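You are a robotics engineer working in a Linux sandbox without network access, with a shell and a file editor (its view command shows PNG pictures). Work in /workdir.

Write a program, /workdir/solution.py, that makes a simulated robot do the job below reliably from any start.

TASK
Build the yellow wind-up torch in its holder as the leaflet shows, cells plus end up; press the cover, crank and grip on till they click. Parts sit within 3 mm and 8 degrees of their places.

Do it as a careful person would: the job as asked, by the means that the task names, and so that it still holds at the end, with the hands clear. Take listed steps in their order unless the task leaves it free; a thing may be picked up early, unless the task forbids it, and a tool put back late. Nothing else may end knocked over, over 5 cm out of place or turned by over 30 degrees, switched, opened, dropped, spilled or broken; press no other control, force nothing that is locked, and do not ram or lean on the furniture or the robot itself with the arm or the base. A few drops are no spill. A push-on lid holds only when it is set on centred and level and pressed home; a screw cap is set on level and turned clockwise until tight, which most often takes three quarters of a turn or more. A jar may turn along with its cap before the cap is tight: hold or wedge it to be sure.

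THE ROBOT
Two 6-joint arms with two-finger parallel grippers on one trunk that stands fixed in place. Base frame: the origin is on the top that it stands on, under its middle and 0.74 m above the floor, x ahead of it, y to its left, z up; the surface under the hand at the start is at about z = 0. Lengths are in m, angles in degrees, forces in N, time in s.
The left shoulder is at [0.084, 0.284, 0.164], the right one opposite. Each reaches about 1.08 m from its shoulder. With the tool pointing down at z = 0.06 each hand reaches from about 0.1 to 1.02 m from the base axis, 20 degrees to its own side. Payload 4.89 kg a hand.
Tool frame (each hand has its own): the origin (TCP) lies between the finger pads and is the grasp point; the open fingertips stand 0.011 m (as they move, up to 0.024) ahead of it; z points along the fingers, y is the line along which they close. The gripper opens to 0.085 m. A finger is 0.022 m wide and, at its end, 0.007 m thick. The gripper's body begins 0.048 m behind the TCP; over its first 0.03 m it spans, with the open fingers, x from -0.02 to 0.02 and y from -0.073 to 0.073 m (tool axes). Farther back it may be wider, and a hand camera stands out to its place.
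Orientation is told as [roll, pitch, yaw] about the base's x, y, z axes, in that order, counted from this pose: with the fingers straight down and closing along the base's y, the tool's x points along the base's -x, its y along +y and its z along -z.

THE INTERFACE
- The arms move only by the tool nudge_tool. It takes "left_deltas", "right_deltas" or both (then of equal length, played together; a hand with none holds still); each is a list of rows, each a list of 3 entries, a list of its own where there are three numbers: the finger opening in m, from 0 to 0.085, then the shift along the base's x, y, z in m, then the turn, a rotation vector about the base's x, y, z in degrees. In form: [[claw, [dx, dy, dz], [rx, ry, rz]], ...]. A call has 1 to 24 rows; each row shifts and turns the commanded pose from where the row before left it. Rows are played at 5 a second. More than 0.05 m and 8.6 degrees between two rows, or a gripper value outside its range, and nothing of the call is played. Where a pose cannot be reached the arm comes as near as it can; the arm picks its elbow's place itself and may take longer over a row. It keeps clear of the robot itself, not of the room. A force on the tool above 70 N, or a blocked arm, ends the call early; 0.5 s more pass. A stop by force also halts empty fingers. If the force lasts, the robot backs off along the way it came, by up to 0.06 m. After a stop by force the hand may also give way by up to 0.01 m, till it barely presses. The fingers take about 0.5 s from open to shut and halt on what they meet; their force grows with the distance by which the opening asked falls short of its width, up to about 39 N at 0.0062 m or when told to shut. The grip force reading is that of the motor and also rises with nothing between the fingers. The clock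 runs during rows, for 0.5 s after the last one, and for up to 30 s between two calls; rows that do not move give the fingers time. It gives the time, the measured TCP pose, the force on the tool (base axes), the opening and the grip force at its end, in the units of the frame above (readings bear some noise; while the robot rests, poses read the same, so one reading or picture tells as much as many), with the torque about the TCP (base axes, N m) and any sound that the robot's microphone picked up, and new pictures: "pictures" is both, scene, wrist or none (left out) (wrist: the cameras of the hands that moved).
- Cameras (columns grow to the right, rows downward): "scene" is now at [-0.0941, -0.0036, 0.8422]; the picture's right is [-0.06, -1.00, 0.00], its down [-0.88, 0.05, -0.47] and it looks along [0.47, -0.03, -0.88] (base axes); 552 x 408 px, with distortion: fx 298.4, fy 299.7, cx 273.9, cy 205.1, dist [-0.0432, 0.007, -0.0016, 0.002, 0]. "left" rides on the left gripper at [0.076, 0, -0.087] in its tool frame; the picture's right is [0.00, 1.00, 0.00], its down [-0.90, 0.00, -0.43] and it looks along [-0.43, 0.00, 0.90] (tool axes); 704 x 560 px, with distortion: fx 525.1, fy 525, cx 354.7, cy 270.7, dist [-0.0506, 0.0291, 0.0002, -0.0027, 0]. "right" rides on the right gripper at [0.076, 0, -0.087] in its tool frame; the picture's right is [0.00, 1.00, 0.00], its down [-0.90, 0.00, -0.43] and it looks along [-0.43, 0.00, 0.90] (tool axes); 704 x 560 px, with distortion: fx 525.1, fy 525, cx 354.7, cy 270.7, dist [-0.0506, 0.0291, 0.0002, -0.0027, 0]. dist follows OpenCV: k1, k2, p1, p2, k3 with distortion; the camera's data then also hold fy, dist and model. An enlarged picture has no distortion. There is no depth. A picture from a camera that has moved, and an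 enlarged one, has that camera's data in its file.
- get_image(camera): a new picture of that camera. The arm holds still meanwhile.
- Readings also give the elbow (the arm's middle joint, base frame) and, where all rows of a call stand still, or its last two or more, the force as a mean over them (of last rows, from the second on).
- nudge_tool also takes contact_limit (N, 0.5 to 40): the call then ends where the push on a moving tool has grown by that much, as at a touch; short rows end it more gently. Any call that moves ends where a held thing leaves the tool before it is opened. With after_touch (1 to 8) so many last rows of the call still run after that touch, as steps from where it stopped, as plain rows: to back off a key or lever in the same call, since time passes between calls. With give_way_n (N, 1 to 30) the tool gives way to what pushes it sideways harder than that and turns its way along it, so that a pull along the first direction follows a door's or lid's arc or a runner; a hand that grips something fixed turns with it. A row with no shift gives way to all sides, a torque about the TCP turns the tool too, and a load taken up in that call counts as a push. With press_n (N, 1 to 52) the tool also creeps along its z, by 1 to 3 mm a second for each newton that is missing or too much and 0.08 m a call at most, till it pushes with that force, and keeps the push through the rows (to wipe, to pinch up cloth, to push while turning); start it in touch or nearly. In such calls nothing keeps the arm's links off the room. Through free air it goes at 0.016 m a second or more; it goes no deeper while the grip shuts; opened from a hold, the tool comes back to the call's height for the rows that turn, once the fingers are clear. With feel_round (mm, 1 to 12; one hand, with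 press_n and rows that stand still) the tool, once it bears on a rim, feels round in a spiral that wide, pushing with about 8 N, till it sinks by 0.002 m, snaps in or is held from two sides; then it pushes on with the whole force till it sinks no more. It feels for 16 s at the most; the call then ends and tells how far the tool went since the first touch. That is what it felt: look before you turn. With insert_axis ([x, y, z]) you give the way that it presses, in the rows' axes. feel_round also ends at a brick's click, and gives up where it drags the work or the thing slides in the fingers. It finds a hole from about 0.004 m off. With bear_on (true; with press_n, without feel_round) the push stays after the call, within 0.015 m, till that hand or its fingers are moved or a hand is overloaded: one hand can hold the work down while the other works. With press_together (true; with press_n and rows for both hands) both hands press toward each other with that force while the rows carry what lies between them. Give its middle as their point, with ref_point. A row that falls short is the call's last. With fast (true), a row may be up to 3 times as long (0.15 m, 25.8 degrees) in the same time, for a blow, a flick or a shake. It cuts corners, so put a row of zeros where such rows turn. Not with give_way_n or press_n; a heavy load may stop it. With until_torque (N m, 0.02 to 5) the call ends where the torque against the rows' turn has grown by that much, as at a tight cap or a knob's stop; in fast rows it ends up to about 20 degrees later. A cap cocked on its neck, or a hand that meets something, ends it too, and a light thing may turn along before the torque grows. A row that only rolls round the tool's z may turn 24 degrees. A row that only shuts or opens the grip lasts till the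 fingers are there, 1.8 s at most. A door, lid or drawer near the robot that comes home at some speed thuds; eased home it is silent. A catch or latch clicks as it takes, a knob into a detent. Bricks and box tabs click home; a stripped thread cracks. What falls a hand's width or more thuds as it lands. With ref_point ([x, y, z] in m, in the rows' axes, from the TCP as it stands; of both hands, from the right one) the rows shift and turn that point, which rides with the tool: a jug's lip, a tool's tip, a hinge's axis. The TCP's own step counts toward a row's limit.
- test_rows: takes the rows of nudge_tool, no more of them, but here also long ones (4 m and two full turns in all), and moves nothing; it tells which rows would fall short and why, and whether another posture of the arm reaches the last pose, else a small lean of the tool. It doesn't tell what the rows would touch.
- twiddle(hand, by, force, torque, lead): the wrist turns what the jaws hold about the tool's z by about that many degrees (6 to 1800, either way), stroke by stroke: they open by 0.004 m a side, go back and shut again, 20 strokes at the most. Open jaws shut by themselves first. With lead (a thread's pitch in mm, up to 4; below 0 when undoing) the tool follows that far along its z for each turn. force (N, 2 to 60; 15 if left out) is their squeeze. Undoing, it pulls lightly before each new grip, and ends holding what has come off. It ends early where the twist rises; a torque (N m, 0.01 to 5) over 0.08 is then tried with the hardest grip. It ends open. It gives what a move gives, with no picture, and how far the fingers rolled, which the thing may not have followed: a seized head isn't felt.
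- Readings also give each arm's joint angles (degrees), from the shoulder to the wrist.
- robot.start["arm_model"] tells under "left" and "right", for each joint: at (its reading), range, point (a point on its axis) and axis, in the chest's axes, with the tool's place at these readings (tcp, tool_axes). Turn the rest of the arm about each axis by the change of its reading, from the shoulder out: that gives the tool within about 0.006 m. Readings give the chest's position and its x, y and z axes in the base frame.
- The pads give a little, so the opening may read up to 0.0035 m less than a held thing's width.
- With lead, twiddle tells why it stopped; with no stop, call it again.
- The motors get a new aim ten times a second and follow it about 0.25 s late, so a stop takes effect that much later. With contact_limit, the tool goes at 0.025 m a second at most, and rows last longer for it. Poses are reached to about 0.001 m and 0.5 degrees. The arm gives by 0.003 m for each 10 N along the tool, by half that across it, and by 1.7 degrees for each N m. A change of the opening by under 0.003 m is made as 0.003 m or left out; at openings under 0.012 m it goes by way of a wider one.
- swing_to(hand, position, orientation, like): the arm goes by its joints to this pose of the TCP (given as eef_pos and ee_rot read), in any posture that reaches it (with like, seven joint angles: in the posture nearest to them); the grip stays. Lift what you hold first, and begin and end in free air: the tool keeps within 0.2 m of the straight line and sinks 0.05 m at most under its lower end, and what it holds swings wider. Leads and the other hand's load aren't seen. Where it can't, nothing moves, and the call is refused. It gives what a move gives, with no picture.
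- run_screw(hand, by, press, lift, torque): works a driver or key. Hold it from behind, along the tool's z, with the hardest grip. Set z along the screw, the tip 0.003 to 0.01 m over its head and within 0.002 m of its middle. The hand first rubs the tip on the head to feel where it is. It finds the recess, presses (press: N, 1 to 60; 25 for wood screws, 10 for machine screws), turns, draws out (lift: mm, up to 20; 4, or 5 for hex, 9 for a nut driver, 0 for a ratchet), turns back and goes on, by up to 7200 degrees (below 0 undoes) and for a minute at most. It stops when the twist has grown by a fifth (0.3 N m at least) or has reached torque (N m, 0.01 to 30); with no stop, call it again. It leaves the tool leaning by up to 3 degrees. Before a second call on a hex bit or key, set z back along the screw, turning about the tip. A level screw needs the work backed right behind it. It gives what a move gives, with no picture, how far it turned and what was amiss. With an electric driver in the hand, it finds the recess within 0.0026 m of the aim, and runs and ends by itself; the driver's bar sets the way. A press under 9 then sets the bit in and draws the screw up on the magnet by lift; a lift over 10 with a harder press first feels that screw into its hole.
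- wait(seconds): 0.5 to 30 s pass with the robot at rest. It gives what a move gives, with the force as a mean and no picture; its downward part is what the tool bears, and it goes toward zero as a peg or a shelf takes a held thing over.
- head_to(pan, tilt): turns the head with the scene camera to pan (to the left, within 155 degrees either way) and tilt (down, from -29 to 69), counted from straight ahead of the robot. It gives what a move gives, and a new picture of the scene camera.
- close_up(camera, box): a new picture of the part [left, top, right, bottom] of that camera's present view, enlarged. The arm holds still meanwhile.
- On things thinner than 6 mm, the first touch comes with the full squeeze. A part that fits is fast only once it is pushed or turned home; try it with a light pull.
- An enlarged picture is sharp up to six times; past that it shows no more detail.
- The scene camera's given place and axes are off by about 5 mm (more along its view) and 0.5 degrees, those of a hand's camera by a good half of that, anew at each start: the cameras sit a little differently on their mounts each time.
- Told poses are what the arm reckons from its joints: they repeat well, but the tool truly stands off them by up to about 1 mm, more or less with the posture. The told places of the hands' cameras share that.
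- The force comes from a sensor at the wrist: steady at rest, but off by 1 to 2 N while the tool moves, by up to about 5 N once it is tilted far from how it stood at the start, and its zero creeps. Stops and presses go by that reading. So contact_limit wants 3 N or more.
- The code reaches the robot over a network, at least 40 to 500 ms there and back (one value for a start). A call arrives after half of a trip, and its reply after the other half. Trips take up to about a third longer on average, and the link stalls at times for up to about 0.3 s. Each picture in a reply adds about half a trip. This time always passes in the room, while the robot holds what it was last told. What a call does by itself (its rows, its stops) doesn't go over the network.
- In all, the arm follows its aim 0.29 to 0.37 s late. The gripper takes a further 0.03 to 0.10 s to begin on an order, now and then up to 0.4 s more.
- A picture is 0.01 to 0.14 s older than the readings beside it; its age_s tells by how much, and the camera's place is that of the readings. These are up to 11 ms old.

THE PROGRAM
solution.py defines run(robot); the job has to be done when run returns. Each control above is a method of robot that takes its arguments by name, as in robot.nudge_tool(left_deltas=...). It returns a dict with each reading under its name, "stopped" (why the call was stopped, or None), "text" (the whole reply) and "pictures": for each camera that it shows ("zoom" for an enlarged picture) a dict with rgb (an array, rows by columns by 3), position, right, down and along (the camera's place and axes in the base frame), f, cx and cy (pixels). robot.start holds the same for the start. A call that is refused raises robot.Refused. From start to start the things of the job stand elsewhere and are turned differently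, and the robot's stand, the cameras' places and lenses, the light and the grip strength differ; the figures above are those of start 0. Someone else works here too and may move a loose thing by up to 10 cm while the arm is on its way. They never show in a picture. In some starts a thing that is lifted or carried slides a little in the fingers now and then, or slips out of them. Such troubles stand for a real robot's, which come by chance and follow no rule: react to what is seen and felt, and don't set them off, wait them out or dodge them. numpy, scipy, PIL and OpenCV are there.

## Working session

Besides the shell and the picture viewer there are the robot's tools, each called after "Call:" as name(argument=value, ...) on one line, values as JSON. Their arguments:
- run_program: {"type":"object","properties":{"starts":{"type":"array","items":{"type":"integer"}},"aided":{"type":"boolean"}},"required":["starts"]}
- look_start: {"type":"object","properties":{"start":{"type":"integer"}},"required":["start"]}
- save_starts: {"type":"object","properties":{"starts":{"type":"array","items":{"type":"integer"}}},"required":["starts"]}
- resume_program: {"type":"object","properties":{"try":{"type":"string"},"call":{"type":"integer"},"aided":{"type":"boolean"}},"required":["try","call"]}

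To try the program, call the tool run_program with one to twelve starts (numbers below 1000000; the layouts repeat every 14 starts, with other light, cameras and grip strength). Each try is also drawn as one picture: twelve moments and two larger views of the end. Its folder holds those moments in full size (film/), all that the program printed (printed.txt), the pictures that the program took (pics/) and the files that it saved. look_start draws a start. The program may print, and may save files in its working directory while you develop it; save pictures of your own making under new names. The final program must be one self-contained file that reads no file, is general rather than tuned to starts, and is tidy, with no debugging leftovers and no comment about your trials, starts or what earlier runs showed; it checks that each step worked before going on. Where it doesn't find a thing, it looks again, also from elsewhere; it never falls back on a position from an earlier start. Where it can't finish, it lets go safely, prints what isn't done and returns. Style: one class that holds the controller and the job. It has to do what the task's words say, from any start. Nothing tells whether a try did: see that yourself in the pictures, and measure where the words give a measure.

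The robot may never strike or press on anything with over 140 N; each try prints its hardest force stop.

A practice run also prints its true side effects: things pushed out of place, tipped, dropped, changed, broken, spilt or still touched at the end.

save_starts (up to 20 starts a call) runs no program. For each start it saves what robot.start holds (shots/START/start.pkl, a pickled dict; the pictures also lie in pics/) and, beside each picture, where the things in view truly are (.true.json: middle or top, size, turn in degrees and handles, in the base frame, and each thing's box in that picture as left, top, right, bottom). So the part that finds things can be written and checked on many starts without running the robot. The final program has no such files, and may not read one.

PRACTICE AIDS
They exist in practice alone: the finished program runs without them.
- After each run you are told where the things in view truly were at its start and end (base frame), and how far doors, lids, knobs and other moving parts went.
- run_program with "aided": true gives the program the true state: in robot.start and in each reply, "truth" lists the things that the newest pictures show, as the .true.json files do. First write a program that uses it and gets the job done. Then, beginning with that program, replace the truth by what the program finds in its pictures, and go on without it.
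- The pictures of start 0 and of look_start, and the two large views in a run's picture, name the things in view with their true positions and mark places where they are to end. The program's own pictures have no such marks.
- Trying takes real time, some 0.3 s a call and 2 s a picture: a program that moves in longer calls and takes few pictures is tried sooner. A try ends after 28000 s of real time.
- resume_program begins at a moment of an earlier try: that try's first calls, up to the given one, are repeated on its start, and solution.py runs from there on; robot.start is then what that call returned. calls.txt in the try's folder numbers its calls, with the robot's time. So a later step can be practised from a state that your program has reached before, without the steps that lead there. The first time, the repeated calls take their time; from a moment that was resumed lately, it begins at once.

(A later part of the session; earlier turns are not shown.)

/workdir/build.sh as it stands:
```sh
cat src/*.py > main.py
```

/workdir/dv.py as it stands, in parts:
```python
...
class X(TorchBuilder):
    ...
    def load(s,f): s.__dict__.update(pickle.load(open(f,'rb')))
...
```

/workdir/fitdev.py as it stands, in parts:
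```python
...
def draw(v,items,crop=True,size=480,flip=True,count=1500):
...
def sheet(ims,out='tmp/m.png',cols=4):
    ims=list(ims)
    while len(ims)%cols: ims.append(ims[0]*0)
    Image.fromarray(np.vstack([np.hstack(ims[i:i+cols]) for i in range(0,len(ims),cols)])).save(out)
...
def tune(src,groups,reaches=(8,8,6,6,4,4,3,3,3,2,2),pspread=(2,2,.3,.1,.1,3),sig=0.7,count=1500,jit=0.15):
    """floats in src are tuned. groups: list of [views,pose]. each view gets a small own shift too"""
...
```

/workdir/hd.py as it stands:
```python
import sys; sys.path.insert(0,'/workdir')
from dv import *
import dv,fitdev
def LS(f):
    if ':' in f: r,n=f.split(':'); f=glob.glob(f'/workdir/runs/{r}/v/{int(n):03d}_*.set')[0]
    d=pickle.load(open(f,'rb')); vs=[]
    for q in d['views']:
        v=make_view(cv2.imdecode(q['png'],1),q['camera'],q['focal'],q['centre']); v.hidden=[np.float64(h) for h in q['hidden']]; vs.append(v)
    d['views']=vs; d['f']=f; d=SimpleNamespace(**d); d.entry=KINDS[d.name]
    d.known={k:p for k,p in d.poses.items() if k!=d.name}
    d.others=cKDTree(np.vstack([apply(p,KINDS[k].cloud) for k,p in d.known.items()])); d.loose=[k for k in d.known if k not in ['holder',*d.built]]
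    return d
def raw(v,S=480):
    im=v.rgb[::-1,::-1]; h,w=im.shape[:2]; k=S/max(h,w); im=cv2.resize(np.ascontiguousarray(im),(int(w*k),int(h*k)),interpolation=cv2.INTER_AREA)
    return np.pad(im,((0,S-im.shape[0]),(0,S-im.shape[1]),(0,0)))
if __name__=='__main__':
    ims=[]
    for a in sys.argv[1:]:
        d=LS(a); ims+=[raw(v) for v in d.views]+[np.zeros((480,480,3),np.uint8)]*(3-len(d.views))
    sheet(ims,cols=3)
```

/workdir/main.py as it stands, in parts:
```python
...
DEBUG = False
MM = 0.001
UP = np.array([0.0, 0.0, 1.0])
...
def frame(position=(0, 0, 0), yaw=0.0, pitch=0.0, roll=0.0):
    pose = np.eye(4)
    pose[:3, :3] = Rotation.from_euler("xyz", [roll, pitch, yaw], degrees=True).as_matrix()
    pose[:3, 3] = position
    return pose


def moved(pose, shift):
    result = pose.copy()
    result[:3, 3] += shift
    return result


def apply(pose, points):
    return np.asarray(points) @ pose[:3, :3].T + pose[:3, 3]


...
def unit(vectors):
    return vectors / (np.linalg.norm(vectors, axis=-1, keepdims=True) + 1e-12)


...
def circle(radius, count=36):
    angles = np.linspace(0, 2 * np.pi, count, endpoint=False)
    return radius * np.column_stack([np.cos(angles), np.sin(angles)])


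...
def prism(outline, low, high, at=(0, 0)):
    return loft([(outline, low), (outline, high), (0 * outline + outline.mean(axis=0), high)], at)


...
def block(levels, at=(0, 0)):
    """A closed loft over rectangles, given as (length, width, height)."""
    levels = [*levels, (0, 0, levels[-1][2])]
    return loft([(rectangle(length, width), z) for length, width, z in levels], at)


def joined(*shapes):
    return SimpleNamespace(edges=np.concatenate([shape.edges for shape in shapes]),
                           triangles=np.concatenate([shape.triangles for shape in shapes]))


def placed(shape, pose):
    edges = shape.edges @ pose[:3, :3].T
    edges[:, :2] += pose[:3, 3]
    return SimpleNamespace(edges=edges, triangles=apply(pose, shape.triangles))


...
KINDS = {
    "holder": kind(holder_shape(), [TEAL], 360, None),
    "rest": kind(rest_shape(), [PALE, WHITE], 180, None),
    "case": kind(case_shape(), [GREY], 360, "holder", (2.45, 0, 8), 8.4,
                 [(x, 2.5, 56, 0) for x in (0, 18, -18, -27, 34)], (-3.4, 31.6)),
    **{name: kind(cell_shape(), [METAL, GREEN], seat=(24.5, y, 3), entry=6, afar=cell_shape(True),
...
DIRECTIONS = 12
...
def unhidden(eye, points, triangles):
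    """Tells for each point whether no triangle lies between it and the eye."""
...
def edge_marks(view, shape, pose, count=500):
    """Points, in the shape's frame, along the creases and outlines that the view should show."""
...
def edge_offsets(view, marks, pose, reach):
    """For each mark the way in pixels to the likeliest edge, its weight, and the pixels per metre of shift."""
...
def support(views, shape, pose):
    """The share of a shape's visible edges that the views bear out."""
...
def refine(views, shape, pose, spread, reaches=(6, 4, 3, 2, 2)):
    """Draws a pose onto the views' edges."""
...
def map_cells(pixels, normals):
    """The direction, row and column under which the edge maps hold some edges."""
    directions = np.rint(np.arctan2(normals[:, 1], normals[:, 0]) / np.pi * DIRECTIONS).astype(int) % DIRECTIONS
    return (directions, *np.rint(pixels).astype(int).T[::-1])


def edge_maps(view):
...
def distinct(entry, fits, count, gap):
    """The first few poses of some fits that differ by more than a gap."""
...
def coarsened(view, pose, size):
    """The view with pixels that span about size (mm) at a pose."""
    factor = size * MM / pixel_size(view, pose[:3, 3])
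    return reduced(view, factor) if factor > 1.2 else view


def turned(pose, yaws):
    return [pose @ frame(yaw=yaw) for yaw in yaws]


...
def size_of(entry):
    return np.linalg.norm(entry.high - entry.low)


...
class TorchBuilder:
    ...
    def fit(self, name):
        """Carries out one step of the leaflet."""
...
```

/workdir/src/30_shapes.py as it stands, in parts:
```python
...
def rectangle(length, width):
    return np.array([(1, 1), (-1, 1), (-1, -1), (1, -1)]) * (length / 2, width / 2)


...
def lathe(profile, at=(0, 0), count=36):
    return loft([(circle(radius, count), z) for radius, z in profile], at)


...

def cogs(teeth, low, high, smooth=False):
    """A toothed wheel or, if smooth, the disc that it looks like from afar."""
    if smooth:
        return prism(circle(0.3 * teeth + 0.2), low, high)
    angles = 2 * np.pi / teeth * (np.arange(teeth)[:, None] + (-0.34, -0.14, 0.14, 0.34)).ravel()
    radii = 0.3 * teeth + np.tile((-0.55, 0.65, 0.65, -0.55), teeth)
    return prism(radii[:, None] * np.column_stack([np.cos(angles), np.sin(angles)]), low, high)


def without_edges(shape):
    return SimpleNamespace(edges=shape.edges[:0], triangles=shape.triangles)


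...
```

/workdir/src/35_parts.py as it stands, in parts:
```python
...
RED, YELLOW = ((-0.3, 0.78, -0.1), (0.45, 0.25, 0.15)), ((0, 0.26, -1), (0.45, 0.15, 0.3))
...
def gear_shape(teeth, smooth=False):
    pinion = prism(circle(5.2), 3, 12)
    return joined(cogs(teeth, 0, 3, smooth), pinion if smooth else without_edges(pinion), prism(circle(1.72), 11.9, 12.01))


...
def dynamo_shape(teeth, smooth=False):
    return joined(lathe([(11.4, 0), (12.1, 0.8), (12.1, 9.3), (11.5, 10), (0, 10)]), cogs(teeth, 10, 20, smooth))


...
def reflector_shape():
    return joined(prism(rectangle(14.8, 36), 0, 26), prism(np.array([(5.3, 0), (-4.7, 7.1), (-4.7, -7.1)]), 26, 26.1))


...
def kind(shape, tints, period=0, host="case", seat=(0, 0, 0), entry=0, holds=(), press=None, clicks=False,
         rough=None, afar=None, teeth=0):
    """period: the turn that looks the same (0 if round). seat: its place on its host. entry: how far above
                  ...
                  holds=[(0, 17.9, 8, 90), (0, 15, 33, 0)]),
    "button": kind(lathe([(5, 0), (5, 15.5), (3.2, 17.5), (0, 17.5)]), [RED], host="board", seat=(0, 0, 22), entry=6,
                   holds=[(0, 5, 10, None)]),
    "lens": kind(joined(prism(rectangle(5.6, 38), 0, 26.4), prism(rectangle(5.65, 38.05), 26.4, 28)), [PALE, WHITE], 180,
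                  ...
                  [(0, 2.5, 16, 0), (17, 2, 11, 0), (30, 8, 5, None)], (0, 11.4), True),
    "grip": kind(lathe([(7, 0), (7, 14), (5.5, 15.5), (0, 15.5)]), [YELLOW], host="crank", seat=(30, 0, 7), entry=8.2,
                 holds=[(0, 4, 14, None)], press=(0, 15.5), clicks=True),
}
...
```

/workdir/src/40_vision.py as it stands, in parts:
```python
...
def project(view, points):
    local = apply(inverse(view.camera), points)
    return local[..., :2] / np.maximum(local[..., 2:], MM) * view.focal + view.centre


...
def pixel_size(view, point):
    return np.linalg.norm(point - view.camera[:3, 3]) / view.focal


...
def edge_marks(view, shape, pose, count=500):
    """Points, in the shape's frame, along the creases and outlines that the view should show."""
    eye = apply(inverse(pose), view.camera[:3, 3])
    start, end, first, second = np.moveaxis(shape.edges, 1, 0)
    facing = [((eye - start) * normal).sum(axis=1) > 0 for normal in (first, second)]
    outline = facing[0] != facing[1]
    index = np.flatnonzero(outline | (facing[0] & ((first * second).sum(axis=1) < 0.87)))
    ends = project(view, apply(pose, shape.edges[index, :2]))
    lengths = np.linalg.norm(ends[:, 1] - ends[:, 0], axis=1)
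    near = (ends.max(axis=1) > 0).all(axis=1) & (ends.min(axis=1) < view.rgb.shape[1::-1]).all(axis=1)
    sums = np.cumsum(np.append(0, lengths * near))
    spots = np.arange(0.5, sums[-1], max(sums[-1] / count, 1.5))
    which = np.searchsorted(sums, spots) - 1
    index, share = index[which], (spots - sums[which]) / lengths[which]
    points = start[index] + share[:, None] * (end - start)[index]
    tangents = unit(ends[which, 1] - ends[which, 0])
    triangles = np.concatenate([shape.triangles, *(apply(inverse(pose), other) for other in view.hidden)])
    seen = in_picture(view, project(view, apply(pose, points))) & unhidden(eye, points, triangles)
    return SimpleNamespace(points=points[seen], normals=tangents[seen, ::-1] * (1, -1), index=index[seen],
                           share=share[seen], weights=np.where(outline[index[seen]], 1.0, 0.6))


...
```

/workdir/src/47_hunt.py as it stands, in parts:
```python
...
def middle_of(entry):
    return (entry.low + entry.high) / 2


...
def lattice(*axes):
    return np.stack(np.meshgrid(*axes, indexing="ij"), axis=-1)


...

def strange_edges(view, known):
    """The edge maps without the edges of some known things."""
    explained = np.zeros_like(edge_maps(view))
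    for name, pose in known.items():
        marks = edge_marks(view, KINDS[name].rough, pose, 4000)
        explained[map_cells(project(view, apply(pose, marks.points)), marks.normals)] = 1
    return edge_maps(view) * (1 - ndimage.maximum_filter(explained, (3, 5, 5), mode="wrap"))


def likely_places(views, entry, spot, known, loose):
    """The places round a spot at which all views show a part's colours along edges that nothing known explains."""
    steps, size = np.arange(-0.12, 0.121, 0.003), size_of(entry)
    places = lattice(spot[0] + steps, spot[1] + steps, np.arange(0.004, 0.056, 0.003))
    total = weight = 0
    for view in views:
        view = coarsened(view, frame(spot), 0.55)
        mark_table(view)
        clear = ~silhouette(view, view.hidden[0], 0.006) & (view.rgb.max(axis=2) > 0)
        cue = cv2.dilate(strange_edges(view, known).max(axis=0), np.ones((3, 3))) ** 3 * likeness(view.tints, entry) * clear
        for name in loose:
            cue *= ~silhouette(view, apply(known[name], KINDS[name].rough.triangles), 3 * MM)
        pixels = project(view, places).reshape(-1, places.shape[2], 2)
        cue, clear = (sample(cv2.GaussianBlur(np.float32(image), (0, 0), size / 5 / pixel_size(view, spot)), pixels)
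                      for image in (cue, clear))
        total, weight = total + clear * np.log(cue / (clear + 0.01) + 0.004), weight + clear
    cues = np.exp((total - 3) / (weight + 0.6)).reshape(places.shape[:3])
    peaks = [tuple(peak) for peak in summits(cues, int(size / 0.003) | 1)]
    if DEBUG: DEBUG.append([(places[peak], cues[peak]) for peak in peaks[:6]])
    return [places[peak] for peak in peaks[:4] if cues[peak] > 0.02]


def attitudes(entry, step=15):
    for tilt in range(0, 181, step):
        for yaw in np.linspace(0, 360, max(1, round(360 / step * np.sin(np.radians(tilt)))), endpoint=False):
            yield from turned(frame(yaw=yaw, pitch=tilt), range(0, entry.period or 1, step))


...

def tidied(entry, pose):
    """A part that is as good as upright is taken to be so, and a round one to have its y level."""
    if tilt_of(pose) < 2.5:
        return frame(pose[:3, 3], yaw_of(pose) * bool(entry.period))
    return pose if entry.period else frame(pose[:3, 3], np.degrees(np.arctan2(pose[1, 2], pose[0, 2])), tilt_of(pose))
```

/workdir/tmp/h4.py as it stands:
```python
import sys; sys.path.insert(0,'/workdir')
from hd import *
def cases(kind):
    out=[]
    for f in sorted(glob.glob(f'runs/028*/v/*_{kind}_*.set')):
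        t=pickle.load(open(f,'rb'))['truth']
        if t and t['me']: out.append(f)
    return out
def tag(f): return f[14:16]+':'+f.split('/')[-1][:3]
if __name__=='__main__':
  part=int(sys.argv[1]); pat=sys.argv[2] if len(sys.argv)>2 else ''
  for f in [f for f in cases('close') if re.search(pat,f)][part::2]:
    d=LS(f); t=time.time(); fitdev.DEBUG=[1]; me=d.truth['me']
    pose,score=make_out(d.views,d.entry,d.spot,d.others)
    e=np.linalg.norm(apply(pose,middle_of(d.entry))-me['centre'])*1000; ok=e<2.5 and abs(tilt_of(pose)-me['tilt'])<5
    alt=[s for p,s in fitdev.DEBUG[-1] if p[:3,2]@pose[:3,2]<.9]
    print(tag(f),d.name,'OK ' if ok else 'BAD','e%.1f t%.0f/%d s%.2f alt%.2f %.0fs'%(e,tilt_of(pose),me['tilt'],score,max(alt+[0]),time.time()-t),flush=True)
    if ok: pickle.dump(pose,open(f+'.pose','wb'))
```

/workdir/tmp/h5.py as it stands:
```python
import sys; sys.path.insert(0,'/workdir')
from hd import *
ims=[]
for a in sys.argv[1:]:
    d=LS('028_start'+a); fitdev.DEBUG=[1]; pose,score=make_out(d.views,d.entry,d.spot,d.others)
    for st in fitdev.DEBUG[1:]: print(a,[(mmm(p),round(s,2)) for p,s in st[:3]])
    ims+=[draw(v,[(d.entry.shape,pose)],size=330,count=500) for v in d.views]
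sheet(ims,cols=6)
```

View /workdir/tmp/m.png

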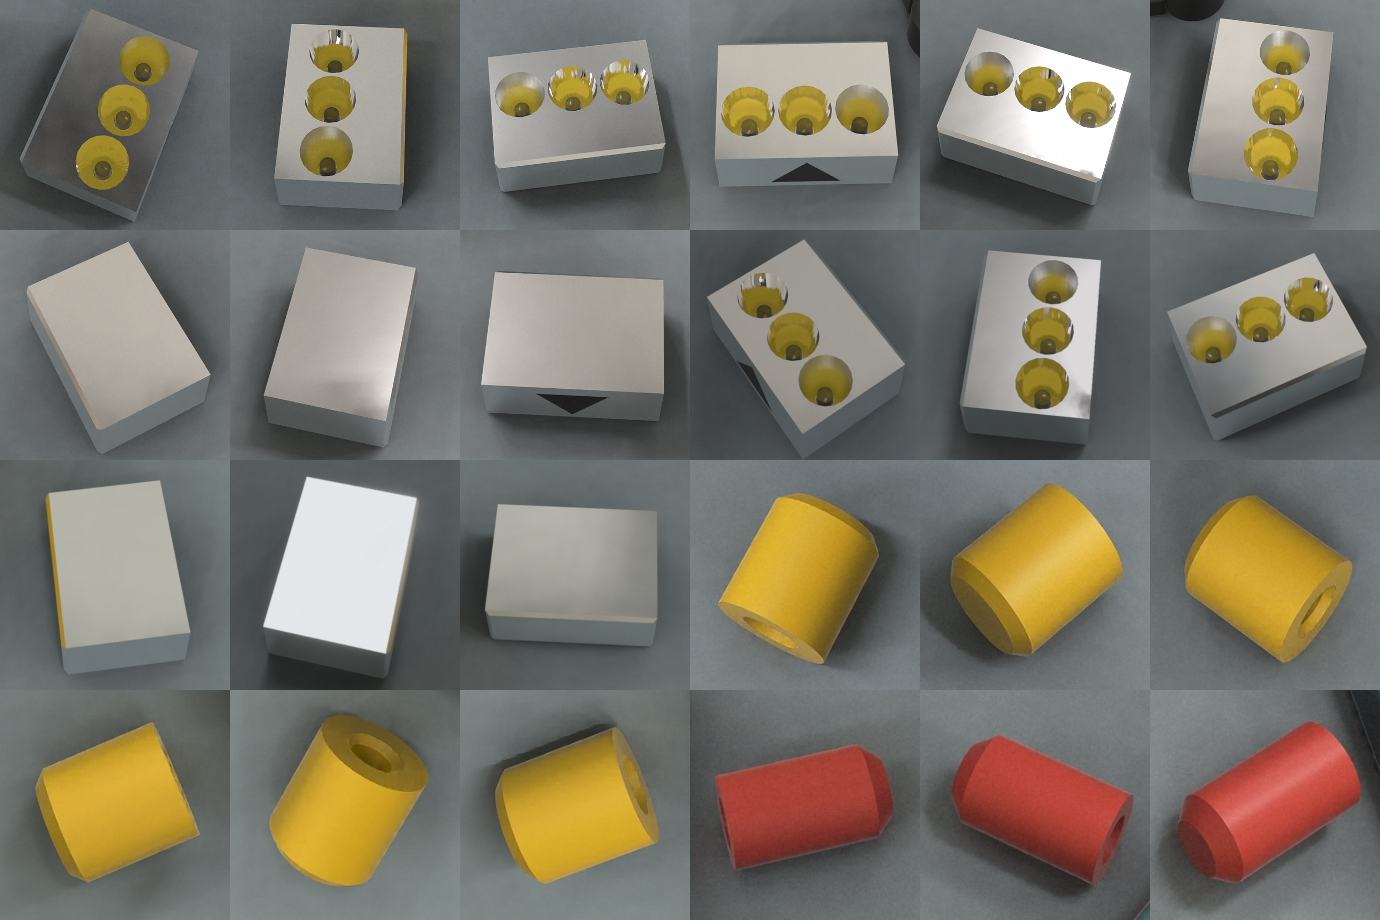

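```bash
cd /workdir && cat > tmp/h6.py <<'E'
import sys; sys.path.insert(0,'/workdir')
from hd import *
def G(a,flip=None):
    d=LS('028_start'+a); T=pickle.load(open(d.f+'.pose','rb'))
    if flip is not None: T=T@flip
    return [d.views,T]
def ring(r,at,axis=None):
    return placed(prism(circle(r,24),0,.05),frame(np.array(at)*MM,pitch=axis or 0))
fitdev.ring=ring
ims=[]
def go(src,specs,flips=(np.eye(4),),**k):
    S=eval(src,fitdev.__dict__); g=[]
    for a in specs:
        v,T=G(a); c=[refine(v,S,T@F,FREE,(8,5,3)) for F in flips]; sc=[support([coarsened(q,T,.3) for q in v],S,T) for T in c]; print(a,np.round(sc,2)); g.append([v,c[int(np.argmax(sc))]])
    S=tune(src,g,pspread=(1,1,1,2,2,2),jit=.1,**k)
    for q in g[:2]: ims.extend(draw(v,[(S,q[1])],size=330,count=500) for v in q[0])
F=[frame((0,0,.013))@frame(yaw=a,roll=b)@frame((0,0,-.013)) for a in(0,180) for b in (0,180)]
go("(lambda r,z,y:joined(block([(13.2,35,0),(14.8,36.15,0.8),(14.8,36.15,26.15)]),prism(np.array([(5.9,0),(-4.05,7.4),(-4.05,-7.4)]),26,262/10),*(ring(r,(74/10,k*y,z),90) for k in (-1,0,1))))(5.0,15.5,11.0)",['58:51','61:64','62:67','66:92','67:84'],F)
sheet(ims,cols=3)
E
python tmp/h6.py
```

```text
58:51 [0.65 0.44 0.75 0.69]
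61:64 [0.68 0.45 0.79 0.68]
62:67 [0.82 0.62 0.5  0.4 ]
66:92 [0.65 0.42 0.76 0.62]
67:84 [0.53 0.43 0.85 0.69]
(lambda r,z,y:joined(block([(13.20,35,0),(14.71,36.16,0.80),(14.80,36.15,26.15)]),prism(np.array([(5.93,0),(-4.23,7.64),(-4.30,-6.94)]),26,262/10),*(ring(r,(74/10,k*y,z),90) for k in (-1,0,1))))(5.00,15.50,11.00)
  at [ 188.578 -208.61     6.818] yaw 35.01 tilt 89.95 support [0.389 0.941 0.92 ]
  at [ 169.823 -169.38     6.598] yaw -117.25 tilt 90.06 support [0.421 0.76  0.886]
  at [ 177.413 -140.053    7.491] yaw 142.05 tilt 90.03 support [0.857 0.871 0.635]
  at [ 153.262 -184.373    7.364] yaw -136.29 tilt 90.14 support [0.82  0.682 0.59 ]
  at [ 227.98  -211.69     7.544] yaw 166.38 tilt 89.85 support [0.936 0.908 0.528]
```

```bash
cd /workdir && sed -i "s/\['58:51','61:64','62:67','66:92','67:84'\],F)/['58:51','61:64','66:92'],reaches=(14,14,12,10,8,8,6,6,4,4,3,3,2,2))/" tmp/h6.py && python tmp/h6.py
```

```text
58:51 [0.65]
61:64 [0.68]
66:92 [0.65]
(lambda r,z,y:joined(block([(13.18,35,0),(14.78,36.18,0.82),(14.82,36.15,26.16)]),prism(np.array([(5.77,0),(-4.04,7.29),(-4.48,-7.18)]),26,262/10),*(ring(r,(74/10,k*y,z),90) for k in (-1,0,1))))(5.45,16.08,11.63)
  at [ 188.581 -208.607    6.767] yaw -143.91 tilt 89.90 support [0.291 0.909 0.888]
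  at [ 169.876 -169.32     6.633] yaw 46.32 tilt 89.90 support [0.371 0.872 0.739]
  at [ 153.104 -184.295    7.272] yaw -103.47 tilt 89.95 support [0.77  0.877 0.458]
```

View /workdir/tmp/m.png

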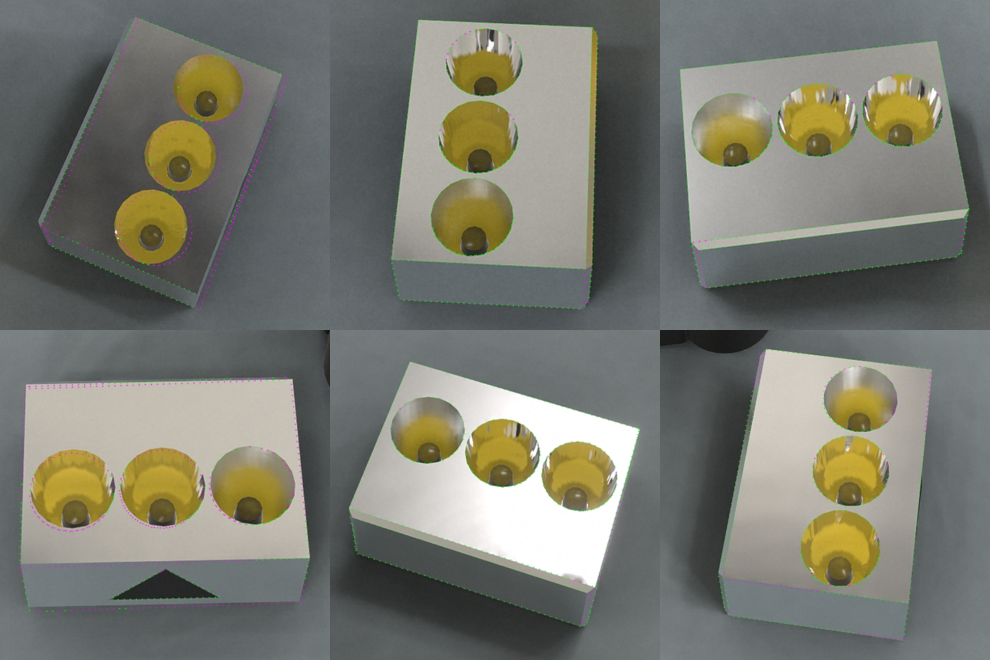

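```bash
cd /workdir && python - <<'E'
import re
def sub(f,a,b):
    s=open(f).read(); assert s.count(a)==1,(f,a,s.count(a)); open(f,'w').write(s.replace(a,b))
sub('src/30_shapes.py','''def cogs(teeth''','''def hole(radius, at=(0, 0, 0), pitch=180):
    """The rim of a hole in a face, by default in the underside."""
    return placed(prism(circle(radius, 24), 0, 0.05), frame(MM * np.array(at), pitch=pitch))


def cogs(teeth''')
sub('src/35_parts.py','''    return joined(prism(rectangle(14.8, 36), 0, 26), prism(np.array([(5.3, 0), (-4.7, 7.1), (-4.7, -7.1)]), 26, 26.1))''',
'''    return joined(block([(13.2, 35, 0), (14.8, 36.1, 0.8), (14.8, 36.1, 26.1)]),
                  prism(np.array([(5.8, 0), (-4.3, 7.3), (-4.3, -7.3)]), 26.1, 26.2),
                  *(hole(5.45, (7.4, y, 16.1), 90) for y in (-11.65, 0, 11.65)))''')
sub('src/35_parts.py','''    return joined(lathe([(11.4, 0), (12.1, 0.8), (12.1, 9.3), (11.5, 10), (0, 10)]), cogs(teeth, 10, 20, smooth))''',
'''    return joined(lathe([(11, 0), (12.05, 1), (12.1, 9.3), (11.5, 10), (0, 10)]), lathe([(12.12, 3), (12.12, 7.4)]),
                  cogs(teeth, 10, 20, smooth))''')
sub('src/35_parts.py','''kind(lathe([(5, 0), (5, 15.5), (3.2, 17.5), (0, 17.5)]), [RED], host="board", seat=(0, 0, 22), entry=6,
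                   holds=[(0, 5, 10, None)]),''','''kind(joined(lathe([(5, 0), (5, 15.5), (3.2, 17.5), (0, 17.5)]), hole(2.75)), [RED], host="board",
                   seat=(0, 0, 22), entry=6, holds=[(0, 5, 10, None)]),''')
sub('src/35_parts.py','''kind(lathe([(7, 0), (7, 14), (5.5, 15.5), (0, 15.5)]), [YELLOW], host="crank", seat=(30, 0, 7), entry=8.2,
                 holds''','''kind(joined(lathe([(7, 0), (7, 14), (5.5, 15.5), (0, 15.5)]), hole(3.7)), [YELLOW], host="crank",
                 seat=(30, 0, 7), entry=8.2, holds''')
sub('src/35_parts.py','''    return joined(cogs(teeth, 0, 3, smooth), pinion if smooth else without_edges(pinion), prism(circle(1.72), 11.9, 12.01))''',
'''    return joined(cogs(teeth, 0, 3, smooth), pinion if smooth else without_edges(pinion), hole(1.72, (0, 0, 12), 0))''')
sub('src/40_vision.py','''    spots = np.arange(0.5, sums[-1], max(sums[-1] / count, 1.5))''','''    spacing = max(sums[-1] / count, 1.5)
    spots = np.arange(0.5, sums[-1], spacing)''')
sub('src/40_vision.py','''                           share=share[seen], weights=np.where(outline[index[seen]], 1.0, 0.6))''',
'''                           share=share[seen], weights=np.where(outline[index[seen]], 1.0, 0.6), spacing=spacing)''')
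E
cat > tmp/h7b.py <<'E'
import sys; sys.path.insert(0,'/workdir')
from hd import *
ims=[]
for a in sys.argv[1:]:
    d=LS('028_start'+a); c0=np.array(d.truth['me']['centre']); print(a,d.name,d.truth['me']['tilt'],c0)
    for v in d.views:
        c=project(v,c0); h=size_of(d.entry)*.55/pixel_size(v,c0); s=230/(2*h)
        ims.append(np.ascontiguousarray(cv2.warpAffine(v.rgb,np.array([[s,0,115-s*c[0]],[0,s,115-s*c[1]]]),(230,230),flags=cv2.INTER_AREA)[::-1,::-1]))
sheet(ims,cols=6)
E
sh build.sh; python tmp/h7b.py 56:30 61:56 62:63 58:42 60:53 64:73 56:34 65:88
```

```text
56:30 blue gear 0 [0.125 0.064 0.014]
61:56 blue gear 0 [0.166 0.13  0.006]
62:63 board 103 [ 0.104 -0.066  0.007]
58:42 white gear 15 [0.158 0.045 0.023]
60:53 crank 0 [ 0.329 -0.107  0.008]
64:73 crank 0 [ 0.102 -0.163  0.008]
56:34 red gear 19 [0.169 0.101 0.017]
65:88 crank 90 [ 0.09  -0.062  0.007]
```

View /workdir/tmp/m.png

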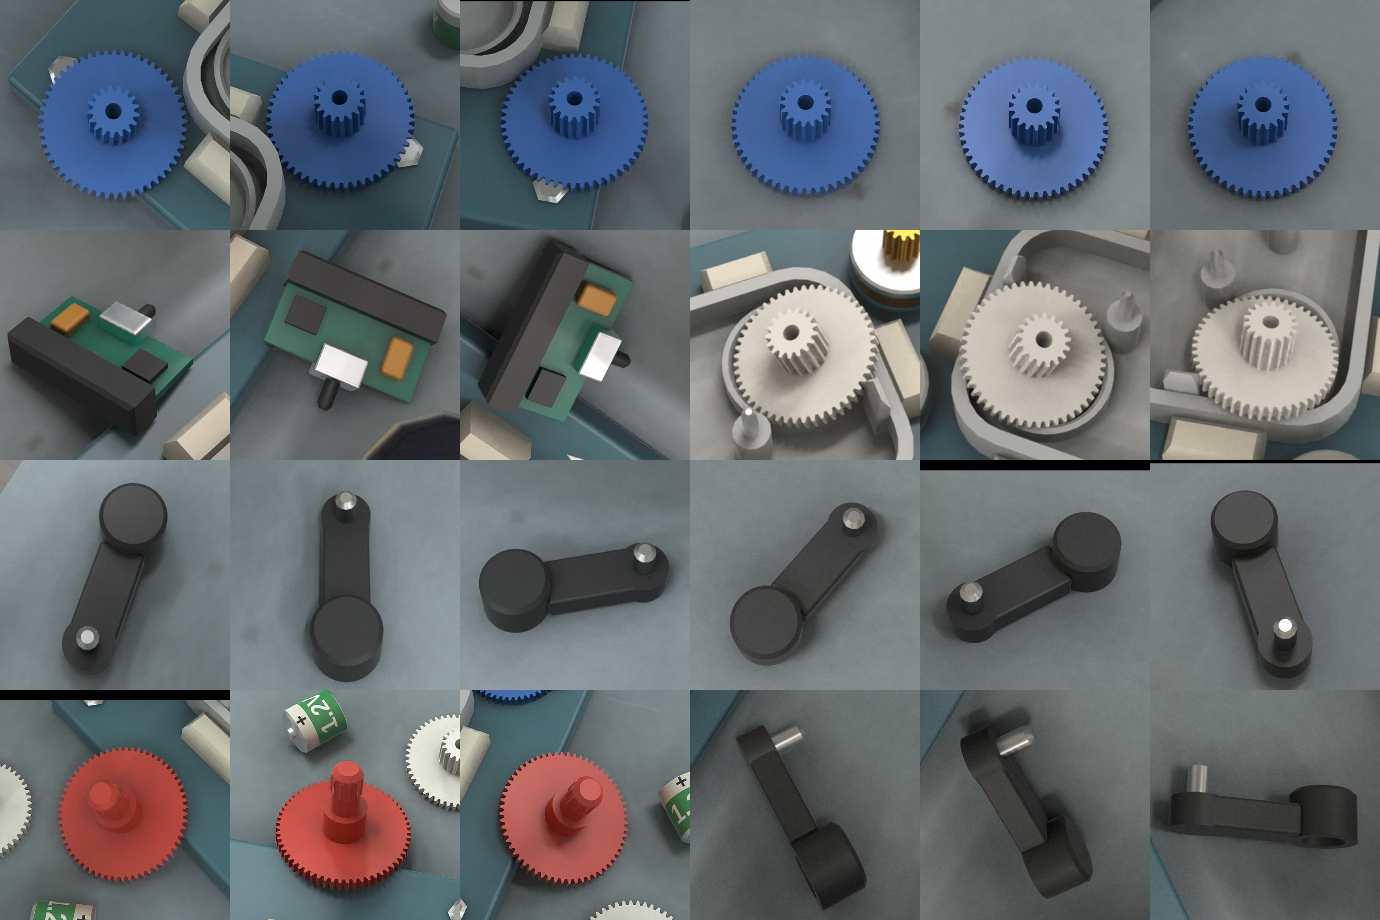

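```bash
cd /workdir && cp src/47_hunt.py tmp/47_old.py && python - <<'E'
s=open('src/47_hunt.py').read()
a=s.index('def strange_edges'); b=s.index('def likely_places')
s=s[:a]+'''def familiar(view, known):
    """For each direction, the pixels near which some known things have an edge."""
    marked = np.zeros((DIRECTIONS, *view.rgb.shape[:2]), bool)
    for name, pose in known.items():
        marks = edge_marks(view, KINDS[name].rough, pose, 4000)
        marked[map_cells(project(view, apply(pose, marks.points)), marks.normals)] = True
    return ndimage.maximum_filter(marked, (3, 5, 5), mode="wrap")


def strange_edges(view, known):
    return edge_maps(view) * ~familiar(view, known)


'''+s[b:]
a=s.index('def attitudes'); b=s.index('def tidied')
s=s[:a]+'''def attitudes(entry):
    """All attitudes of a small part, and those near upright of a large one."""
    step, turn, limit = (7, 5, 28) if entry.large else (15, 15, 180) if entry.period else (10, 10, 180)
    for tilt in range(0, limit + 1, step):
        for yaw in np.linspace(0, 360, max(1, round(360 / step * np.sin(np.radians(tilt)))), endpoint=False):
            yield from turned(frame(yaw=yaw, pitch=tilt), range(0, entry.period or 1, turn))


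def rough_fits(views, entry, place, grain, known, others, span=14):
    """Every attitude of a part, shifted from a place to where it best suits all views; (pose, score), the best first."""
    shape = entry.rough
    poses = [frame(place) @ attitude @ frame(-middle_of(entry)) for attitude in attitudes(entry)]
    shifts = lattice(*[grain * np.arange(-10, 11)] * 3).reshape(-1, 3)
    shifts = shifts[np.linalg.norm(shifts, axis=1) < 10.5 * grain]
    tops = others.data[others.query_ball_point(place, size_of(entry)), 2].max(initial=0)
    floors = np.array([apply(pose, entry.cloud)[:, 2].min() for pose in poses], np.float32)[:, None] + np.float32(shifts[:, 2])
    totals = np.float32(-9) * ((floors < -1.5 * grain) | (floors > tops + 2 * grain))
    for view in views:
        view = coarsened(view, frame(place), grain / MM)
        maps = ndimage.gaussian_filter(edge_maps(view) * np.float32(1 - 0.7 * familiar(view, known)), 0.7, mode="wrap")
        windows = np.lib.stride_tricks.sliding_window_view(
            np.pad(maps, ((0, 0), (span, span), (span, span))), (2 * span + 1,) * 2, axis=(1, 2))
        columns, rows = np.rint(project(view, place + shifts) - project(view, place)).astype(int).clip(-span, span).T + span
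        view.hidden, outlooks = [], {}
        for total, pose in zip(totals, poses):
            side = tuple(np.rint(4 * unit(view.camera[:3, 3] - place) @ pose[:3, :3]))
            if side not in outlooks:
                outlooks[side] = edge_marks(view, shape, pose, 200)
            marks = outlooks[side]
            pixels = project(view, apply(pose, marks.points)).clip(0, np.array(view.rgb.shape[1::-1]) - 1)
            normals = np.diff(project(view, apply(pose, shape.edges[marks.index, :2])), axis=1)[:, 0, ::-1] * (1, -1)
            scores = np.tensordot(marks.weights, windows[map_cells(pixels, normals)], 1)
            total += scores[rows, columns] / (marks.weights.sum() + 10)
    return sorted(((moved(pose, shifts[total.argmax()]), total.max()) for pose, total in zip(poses, totals)),
                  key=lambda fit: -fit[1])


def can_lie(entry, pose, others, triangles):
    """Tells whether a part would rest on something there, without being sunk into the table or into other things."""
    points = apply(pose, entry.cloud[::len(entry.cloud) // 200 + 1])
    lowest, nearest = points[:, 2].min(), others.query(points, distance_upper_bound=0.01)[0].min()
    return (lowest > -2.5 * MM and min(lowest, nearest - MM) < 3.5 * MM
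            and unhidden(pose[:3, 3] + UP, points + 2 * MM * UP, triangles).mean() > 0.85)


def evidence(views, shape, pose, play):
    """The share of a shape's edges that are borne out by edges of nothing else, and the length of all those
    in view. Each view may put the shape off by about play (mm)."""
    hits = total = 1e-9
    for view in views:
        own = refine([view], shape, pose, (play, play, play, 0, 0, 0), (3,)) if play else pose
        marks = edge_marks(view, shape, own)
        if len(marks.points):
            found = edge_offsets(view, marks, own, 3)
            fresh = 1 - 0.7 * view.familiar[map_cells(project(view, found.points), marks.normals)]
            lengths = marks.weights * marks.spacing * pixel_size(view, pose[:3, 3])
            hits += lengths @ (fresh * found.clarity * np.exp(-(found.offsets / 1.5) ** 2))
            total += lengths @ (0.5 + fresh / 2)
    return hits / max(total, 0.03), total


def make_out(views, entry, place, known):
    """The pose of a part that lies in any attitude near a place among some known things, and how well it fits."""
    others = cKDTree(np.vstack([apply(pose, KINDS[name].cloud) for name, pose in known.items()]))
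    triangles = np.concatenate([apply(pose, KINDS[name].rough.triangles) for name, pose in known.items()])
    coarse = min(size_of(entry) / 30, 2.4 * MM)
    fits = rough_fits(views, entry, place, coarse, known, others)
    for count, grain in ((60, 0.6 * coarse), (20, coarse / 3), (6, 0.22 * MM)):
        level, last = [coarsened(view, frame(place), grain / MM) for view in views], count == 6
        for view in level:
            view.familiar = familiar(view, known)
        poses, fits, shape = distinct(entry, fits, count, 4 * grain), [], entry.shape if last else entry.rough
        for pose in poses:
            if last and entry.teeth:
                pose = max(turned(pose, np.arange(6) * 60 / entry.teeth), key=lambda phase: support(level, shape, phase))
            pose = refine(level, shape, pose, np.repeat([5 * grain / MM, 8], 3), (4, 3, 2))
            share, length = evidence(level, shape, pose, 0.3 * last)
            share *= 1 if can_lie(entry, pose, others, triangles) else 0.5
            fits.append((pose, share, length))
        fits = [fit[:2] for fit in sorted(fits, key=lambda fit: -fit[1] * fit[2] ** 0.4)]
        if DEBUG: DEBUG.append(fits[:6])
    return fits[0]


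'''+s[b:]
open('src/47_hunt.py','w').write(s)
E
sh build.sh; sed -i 's/d.spot,d.others)/d.spot,d.known)/' tmp/h4.py tmp/h5.py
python - <<'E'
s=open('/workdir/tmp/h4.py').read()
s=s.replace("    if ok: pickle.dump","    if 0: pickle.dump"); open('/workdir/tmp/h4.py','w').write(s)
E
(OMP_NUM_THREADS=1 python tmp/h4.py 0 > tmp/o0.txt 2>&1 &  OMP_NUM_THREADS=1 python tmp/h4.py 1 > tmp/o1.txt 2>&1; wait); sort -k2 tmp/o0.txt tmp/o1.txt
```

```text
61:056 blue gear OK  e0.8 t0/0 s0.71 alt0.16 5s
56:030 blue gear OK  e1.2 t1/0 s0.35 alt0.23 5s
62:063 board OK  e0.7 t103/103 s0.68 alt0.21 7s
61:060 board OK  e1.3 t97/97 s0.73 alt0.00 6s
63:037 board OK  e1.4 t68/67 s0.46 alt0.00 8s
56:021 button OK  e0.6 t0/0 s0.92 alt0.74 3s
64:069 button OK  e0.7 t91/90 s0.78 alt0.53 5s
66:096 button OK  e0.8 t90/90 s0.84 alt0.57 5s
56:016 cell 1 OK  e0.2 t90/90 s0.68 alt0.52 5s
60:033 cell 2 OK  e0.2 t89/90 s0.67 alt0.53 3s
63:028 cell 3 OK  e0.5 t89/90 s0.70 alt0.53 5s
60:041 cell 3 OK  e0.9 t1/0 s0.60 alt0.00 5s
66:108 cover BAD e14.4 t12/90 s0.35 alt0.00 12s
56:038 cover OK  e0.2 t27/26 s0.66 alt0.00 9s
58:059 cover OK  e0.4 t12/11 s0.78 alt0.00 10s
57:097 cover OK  e0.9 t23/23 s0.71 alt0.00 17s
65:092 cover OK  e1.0 t31/30 s0.71 alt0.32 15s
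67:088 cover OK  e1.7 t3/3 s0.83 alt0.00 8s
60:053 crank OK  e0.5 t0/0 s0.79 alt0.00 6s
65:088 crank OK  e0.6 t90/90 s0.62 alt0.00 9s
64:073 crank OK  e0.8 t0/0 s0.70 alt0.00 8s
58:034 dynamo OK  e0.5 t0/0 s0.64 alt0.37 6s
63:049 dynamo OK  e0.6 t0/0 s0.68 alt0.26 6s
60:037 dynamo OK  e0.7 t131/130 s0.55 alt0.36 5s
65:080 grip OK  e0.5 t0/0 s0.88 alt0.68 3s
63:045 grip OK  e0.6 t90/90 s0.87 alt0.71 3s
58:055 grip OK  e0.7 t90/90 s0.88 alt0.56 3s
66:104 grip OK  e1.1 t0/0 s0.93 alt0.68 2s
63:041 lens BAD e2.3 t91/85 s0.50 alt0.36 6s
64:077 lens OK  e0.5 t91/90 s0.67 alt0.53 6s
66:100 lens OK  e0.9 t0/0 s0.77 alt0.00 6s
65:076 lens OK  e0.9 t88/90 s0.74 alt0.39 6s
66:088 red gear OK  e0.5 t25/26 s0.51 alt0.00 8s
58:038 red gear OK  e0.9 t0/0 s0.70 alt0.14 6s
56:034 red gear OK  e0.9 t19/19 s0.71 alt0.16 5s
64:081 reflector OK  e0.6 t27/26 s0.50 alt0.36 11s
58:051 reflector OK  e0.6 t90/90 s0.73 alt0.69 7s
66:092 reflector OK  e0.6 t90/90 s0.85 alt0.69 8s
61:064 reflector OK  e0.6 t90/90 s0.88 alt0.73 9s
62:067 reflector OK  e0.7 t90/90 s0.87 alt0.67 9s
65:084 reflector OK  e0.8 t0/0 s0.71 alt0.44 9s
67:084 reflector OK  e0.8 t90/90 s0.91 alt0.71 6s
60:045 reflector OK  e1.4 t0/0 s0.69 alt0.46 8s
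60:049 white gear OK  e0.5 t1/0 s0.67 alt0.22 3s
63:053 white gear OK  e0.5 t1/0 s0.70 alt0.20 3s
58:042 white gear OK  e1.0 t15/15 s0.67 alt0.55 6s
```

```bash
cd /workdir && python - <<'E'
def sub(f,a,b):
    s=open(f).read(); assert s.count(a)==1,(f,a,s.count(a)); open(f,'w').write(s.replace(a,b))
f='src/47_hunt.py'
sub(f,'''    """All attitudes of a small part, and those near upright of a large one."""
    step, turn, limit = (7, 5, 28) if entry.large else (15, 15, 180) if entry.period else (10, 10, 180)
''','''    """All attitudes of a small part; those of a large one that is nearly upright, on its side or overturned."""
    step, turn, limit = (7, 5, 28) if entry.large else (15, 15, 180) if entry.period else (10, 10, 180)
    for yaw, roll in itertools.product(range(0, 360 * entry.large, turn), range(40, 321, 10)):
        yield frame(yaw=yaw, roll=roll)
''')
sub(f,'''        for pose in poses:
            if last and entry.teeth:
                pose = max(turned(pose, np.arange(6) * 60 / entry.teeth), key=lambda phase: support(level, shape, phase))
''','''        if last and entry.teeth:
            poses = [phase for pose in poses[:4] for phase in turned(pose, np.arange(4) * 90 / entry.teeth)]
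        for pose in poses:
''')
s=open('tmp/h4.py').read().replace("if 0: pickle","if ok: pickle"); open('tmp/h4.py','w').write(s)
E
cat > tmp/h8.py <<'E'
import sys; sys.path.insert(0,'/workdir'); sys.path.insert(0,'/workdir/tmp')
from h4 import *
part=int(sys.argv[1]); rng=np.random.default_rng(part)
for f in cases('close')[part::2]:
    if not os.path.exists(f+'.pose'): continue
    d=LS(f); known=dict(d.known); known[d.name]=pickle.load(open(f+'.pose','rb'))
    if np.linalg.norm(d.spot[:2]-d.known['holder'][:2,3])>.12: continue
    for v in d.views: v.hidden.append(apply(known[d.name],d.entry.rough.triangles))
    for name in rng.choice(['cell 1','dynamo','white gear','blue gear','red gear','board','button','lens','reflector','crank','grip'],3,replace=False):
        k={('x' if 0 else n):p for n,p in known.items()}
        place=d.spot+np.append(rng.uniform(-.015,.015,2),0); pose,score=make_out(d.views,KINDS[name],place,k)
        print('%.2f'%score,tag(f),d.name,'as',name,mmm(pose),flush=True)
E
cat > par.sh <<'E'
# par.sh script args: runs part 0 and 1 in parallel
s=$1; shift
OMP_NUM_THREADS=1 python $s 0 "$@" > tmp/o0.txt 2>&1 & OMP_NUM_THREADS=1 python $s 1 "$@" > tmp/o1.txt 2>&1; wait; cat tmp/o0.txt tmp/o1.txt
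E
sh build.sh; sh par.sh tmp/h4.py 'gear|cover|dyn' | sort -k2; sh par.sh tmp/h8.py | sort -r | head -20
```

```text
61:056 blue gear OK  e0.8 t0/0 s0.71 alt0.00 5s
56:030 blue gear OK  e1.2 t1/0 s0.35 alt0.22 6s
56:038 cover OK  e0.2 t27/26 s0.66 alt0.57 11s
58:059 cover OK  e0.7 t10/11 s0.77 alt0.57 12s
57:097 cover OK  e0.9 t23/23 s0.71 alt0.00 21s
65:092 cover OK  e1.0 t31/30 s0.71 alt0.52 17s
66:108 cover OK  e1.3 t89/90 s0.67 alt0.52 12s
67:088 cover OK  e1.7 t3/3 s0.83 alt0.00 10s
58:034 dynamo OK  e0.5 t0/0 s0.64 alt0.00 7s
63:049 dynamo OK  e0.6 t0/0 s0.68 alt0.00 6s
60:037 dynamo OK  e0.7 t131/130 s0.54 alt0.36 5s
66:088 red gear OK  e0.5 t25/26 s0.52 alt0.00 8s
58:038 red gear OK  e0.9 t0/0 s0.70 alt0.00 6s
56:034 red gear OK  e0.9 t19/19 s0.71 alt0.00 5s
63:053 white gear OK  e0.6 t0/0 s0.70 alt0.00 3s
60:049 white gear OK  e0.6 t0/0 s0.75 alt0.00 3s
58:042 white gear OK  e1.0 t15/15 s0.67 alt0.55 6s
0.31 56:034 red gear as red gear [169.2 97.3 5.7 y91.3 t19.0]
0.28 66:108 cover as lens [270.6 -56.0 10.3 y177.1 t34.7]
0.28 65:092 cover as cell 1 [202.4 -72.1 31.3 y179.9 t98.9]
0.20 66:088 red gear as red gear [159.5 6.1 37.0 y-85.6 t24.7]
0.18 58:042 white gear as grip [161.3 50.2 23.8 y116.2 t59.4]
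0.17 66:096 button as lens [114.4 -87.8 6.9 y179.7 t22.3]
0.17 66:096 button as cell 1 [92.6 -93.4 6.1 y95.4 t71.5]
0.16 66:088 red gear as board [131.0 11.2 57.0 y0.1 t152.5]
0.15 63:049 dynamo as board [189.6 -34.3 10.7 y180.0 t43.3]
0.14 57:097 cover as cell 1 [224.4 -37.9 32.8 y162.6 t58.8]
0.13 60:041 cell 3 as grip [154.1 -9.4 29.8 y0.2 t127.2]
0.13 58:042 white gear as board [149.3 44.8 22.8 y-91.9 t90.4]
0.13 58:034 dynamo as grip [126.7 78.0 15.0 y-95.1 t107.2]
0.12 66:108 cover as crank [223.3 -67.4 20.2 y-113.8 t119.7]
0.12 65:088 crank as crank [81.6 -48.5 5.9 y-31.8 t88.8]
0.12 63:049 dynamo as crank [177.1 -9.7 14.3 y-73.5 t105.4]
0.12 60:041 cell 3 as blue gear [157.7 -0.4 30.5 y9.9 t89.0]
0.12 56:030 blue gear as button [97.9 80.5 13.6 y-27.1 t89.3]
0.12 56:030 blue gear as board [141.7 60.0 31.2 y133.3 t165.0]
0.11 66:088 red gear as cell 1 [146.2 10.1 56.4 y90.1 t159.7]
```

```bash
cd /workdir && python tmp/h5.py 56:30 63:41 63:37 64:81
```

```text
56:30 [('[124.4 63.7 9.2 y0.1 t0.7]', np.float64(0.51)), ('[124.8 62.0 9.8 y99.9 t29.2]', np.float64(0.35)), ('[125.6 64.8 5.6 y-140.0 t29.1]', np.float64(0.34))]
56:30 [('[124.6 63.6 8.7 y0.0 t1.1]', np.float64(0.55)), ('[125.4 64.7 5.2 y-140.0 t28.1]', np.float64(0.37)), ('[124.7 62.2 9.7 y99.9 t27.0]', np.float64(0.35))]
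56:30 [('[124.5 63.4 8.8 y-0.5 t1.0]', np.float64(0.35)), ('[124.6 63.5 8.8 y5.8 t1.6]', np.float64(0.34)), ('[124.6 63.5 8.7 y2.9 t1.3]', np.float64(0.34))]
63:41 [('[192.4 83.1 7.9 y22.5 t76.0]', np.float64(0.51)), ('[186.2 57.7 15.0 y-152.2 t104.3]', np.float64(0.5)), ('[185.3 57.9 15.9 y-164.5 t104.8]', np.float64(0.49))]
63:41 [('[191.9 83.3 10.3 y-18.0 t90.7]', np.float64(0.52)), ('[192.3 83.5 8.2 y13.1 t79.3]', np.float64(0.5)), ('[191.4 83.7 8.7 y9.3 t78.6]', np.float64(0.48))]
63:41 [('[192.3 83.3 10.5 y-18.9 t91.1]', np.float64(0.5)), ('[191.7 83.4 10.5 y-17.5 t90.6]', np.float64(0.48)), ('[192.3 83.6 8.5 y10.2 t80.7]', np.float64(0.4))]
63:37 [('[148.3 52.8 22.9 y-69.5 t60.3]', np.float64(0.16)), ('[147.9 54.4 23.2 y-45.9 t74.1]', np.float64(0.16)), ('[148.2 53.4 23.3 y-90.8 t59.9]', np.float64(0.14))]
63:37 [('[148.0 53.9 23.4 y-54.3 t69.9]', np.float64(0.31)), ('[148.3 53.0 22.4 y-66.8 t62.4]', np.float64(0.31)), ('[148.4 54.3 20.7 y-62.1 t74.2]', np.float64(0.2))]
63:37 [('[148.2 53.7 23.2 y-57.7 t68.0]', np.float64(0.46)), ('[148.3 53.2 22.6 y-64.8 t63.9]', np.float64(0.41)), ('[147.8 53.5 23.3 y-87.6 t59.9]', np.float64(0.23))]
64:81 [('[153.5 -58.1 47.9 y-82.8 t136.3]', np.float64(0.29)), ('[154.4 -59.9 38.6 y-81.1 t43.3]', np.float64(0.27)), ('[151.7 -58.0 39.5 y-85.4 t120.3]', np.float64(0.27))]
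64:81 [('[170.0 -68.4 17.5 y-89.3 t26.8]', np.float64(0.4)), ('[168.9 -59.8 15.0 y-86.6 t10.2]', np.float64(0.39)), ('[165.1 -58.4 28.7 y-85.3 t8.6]', np.float64(0.34))]
64:81 [('[170.0 -68.5 17.3 y-89.0 t26.7]', np.float64(0.5)), ('[168.8 -59.1 15.0 y-85.9 t8.9]', np.float64(0.35)), ('[165.1 -57.7 41.5 y91.5 t154.2]', np.float64(0.36))]
```

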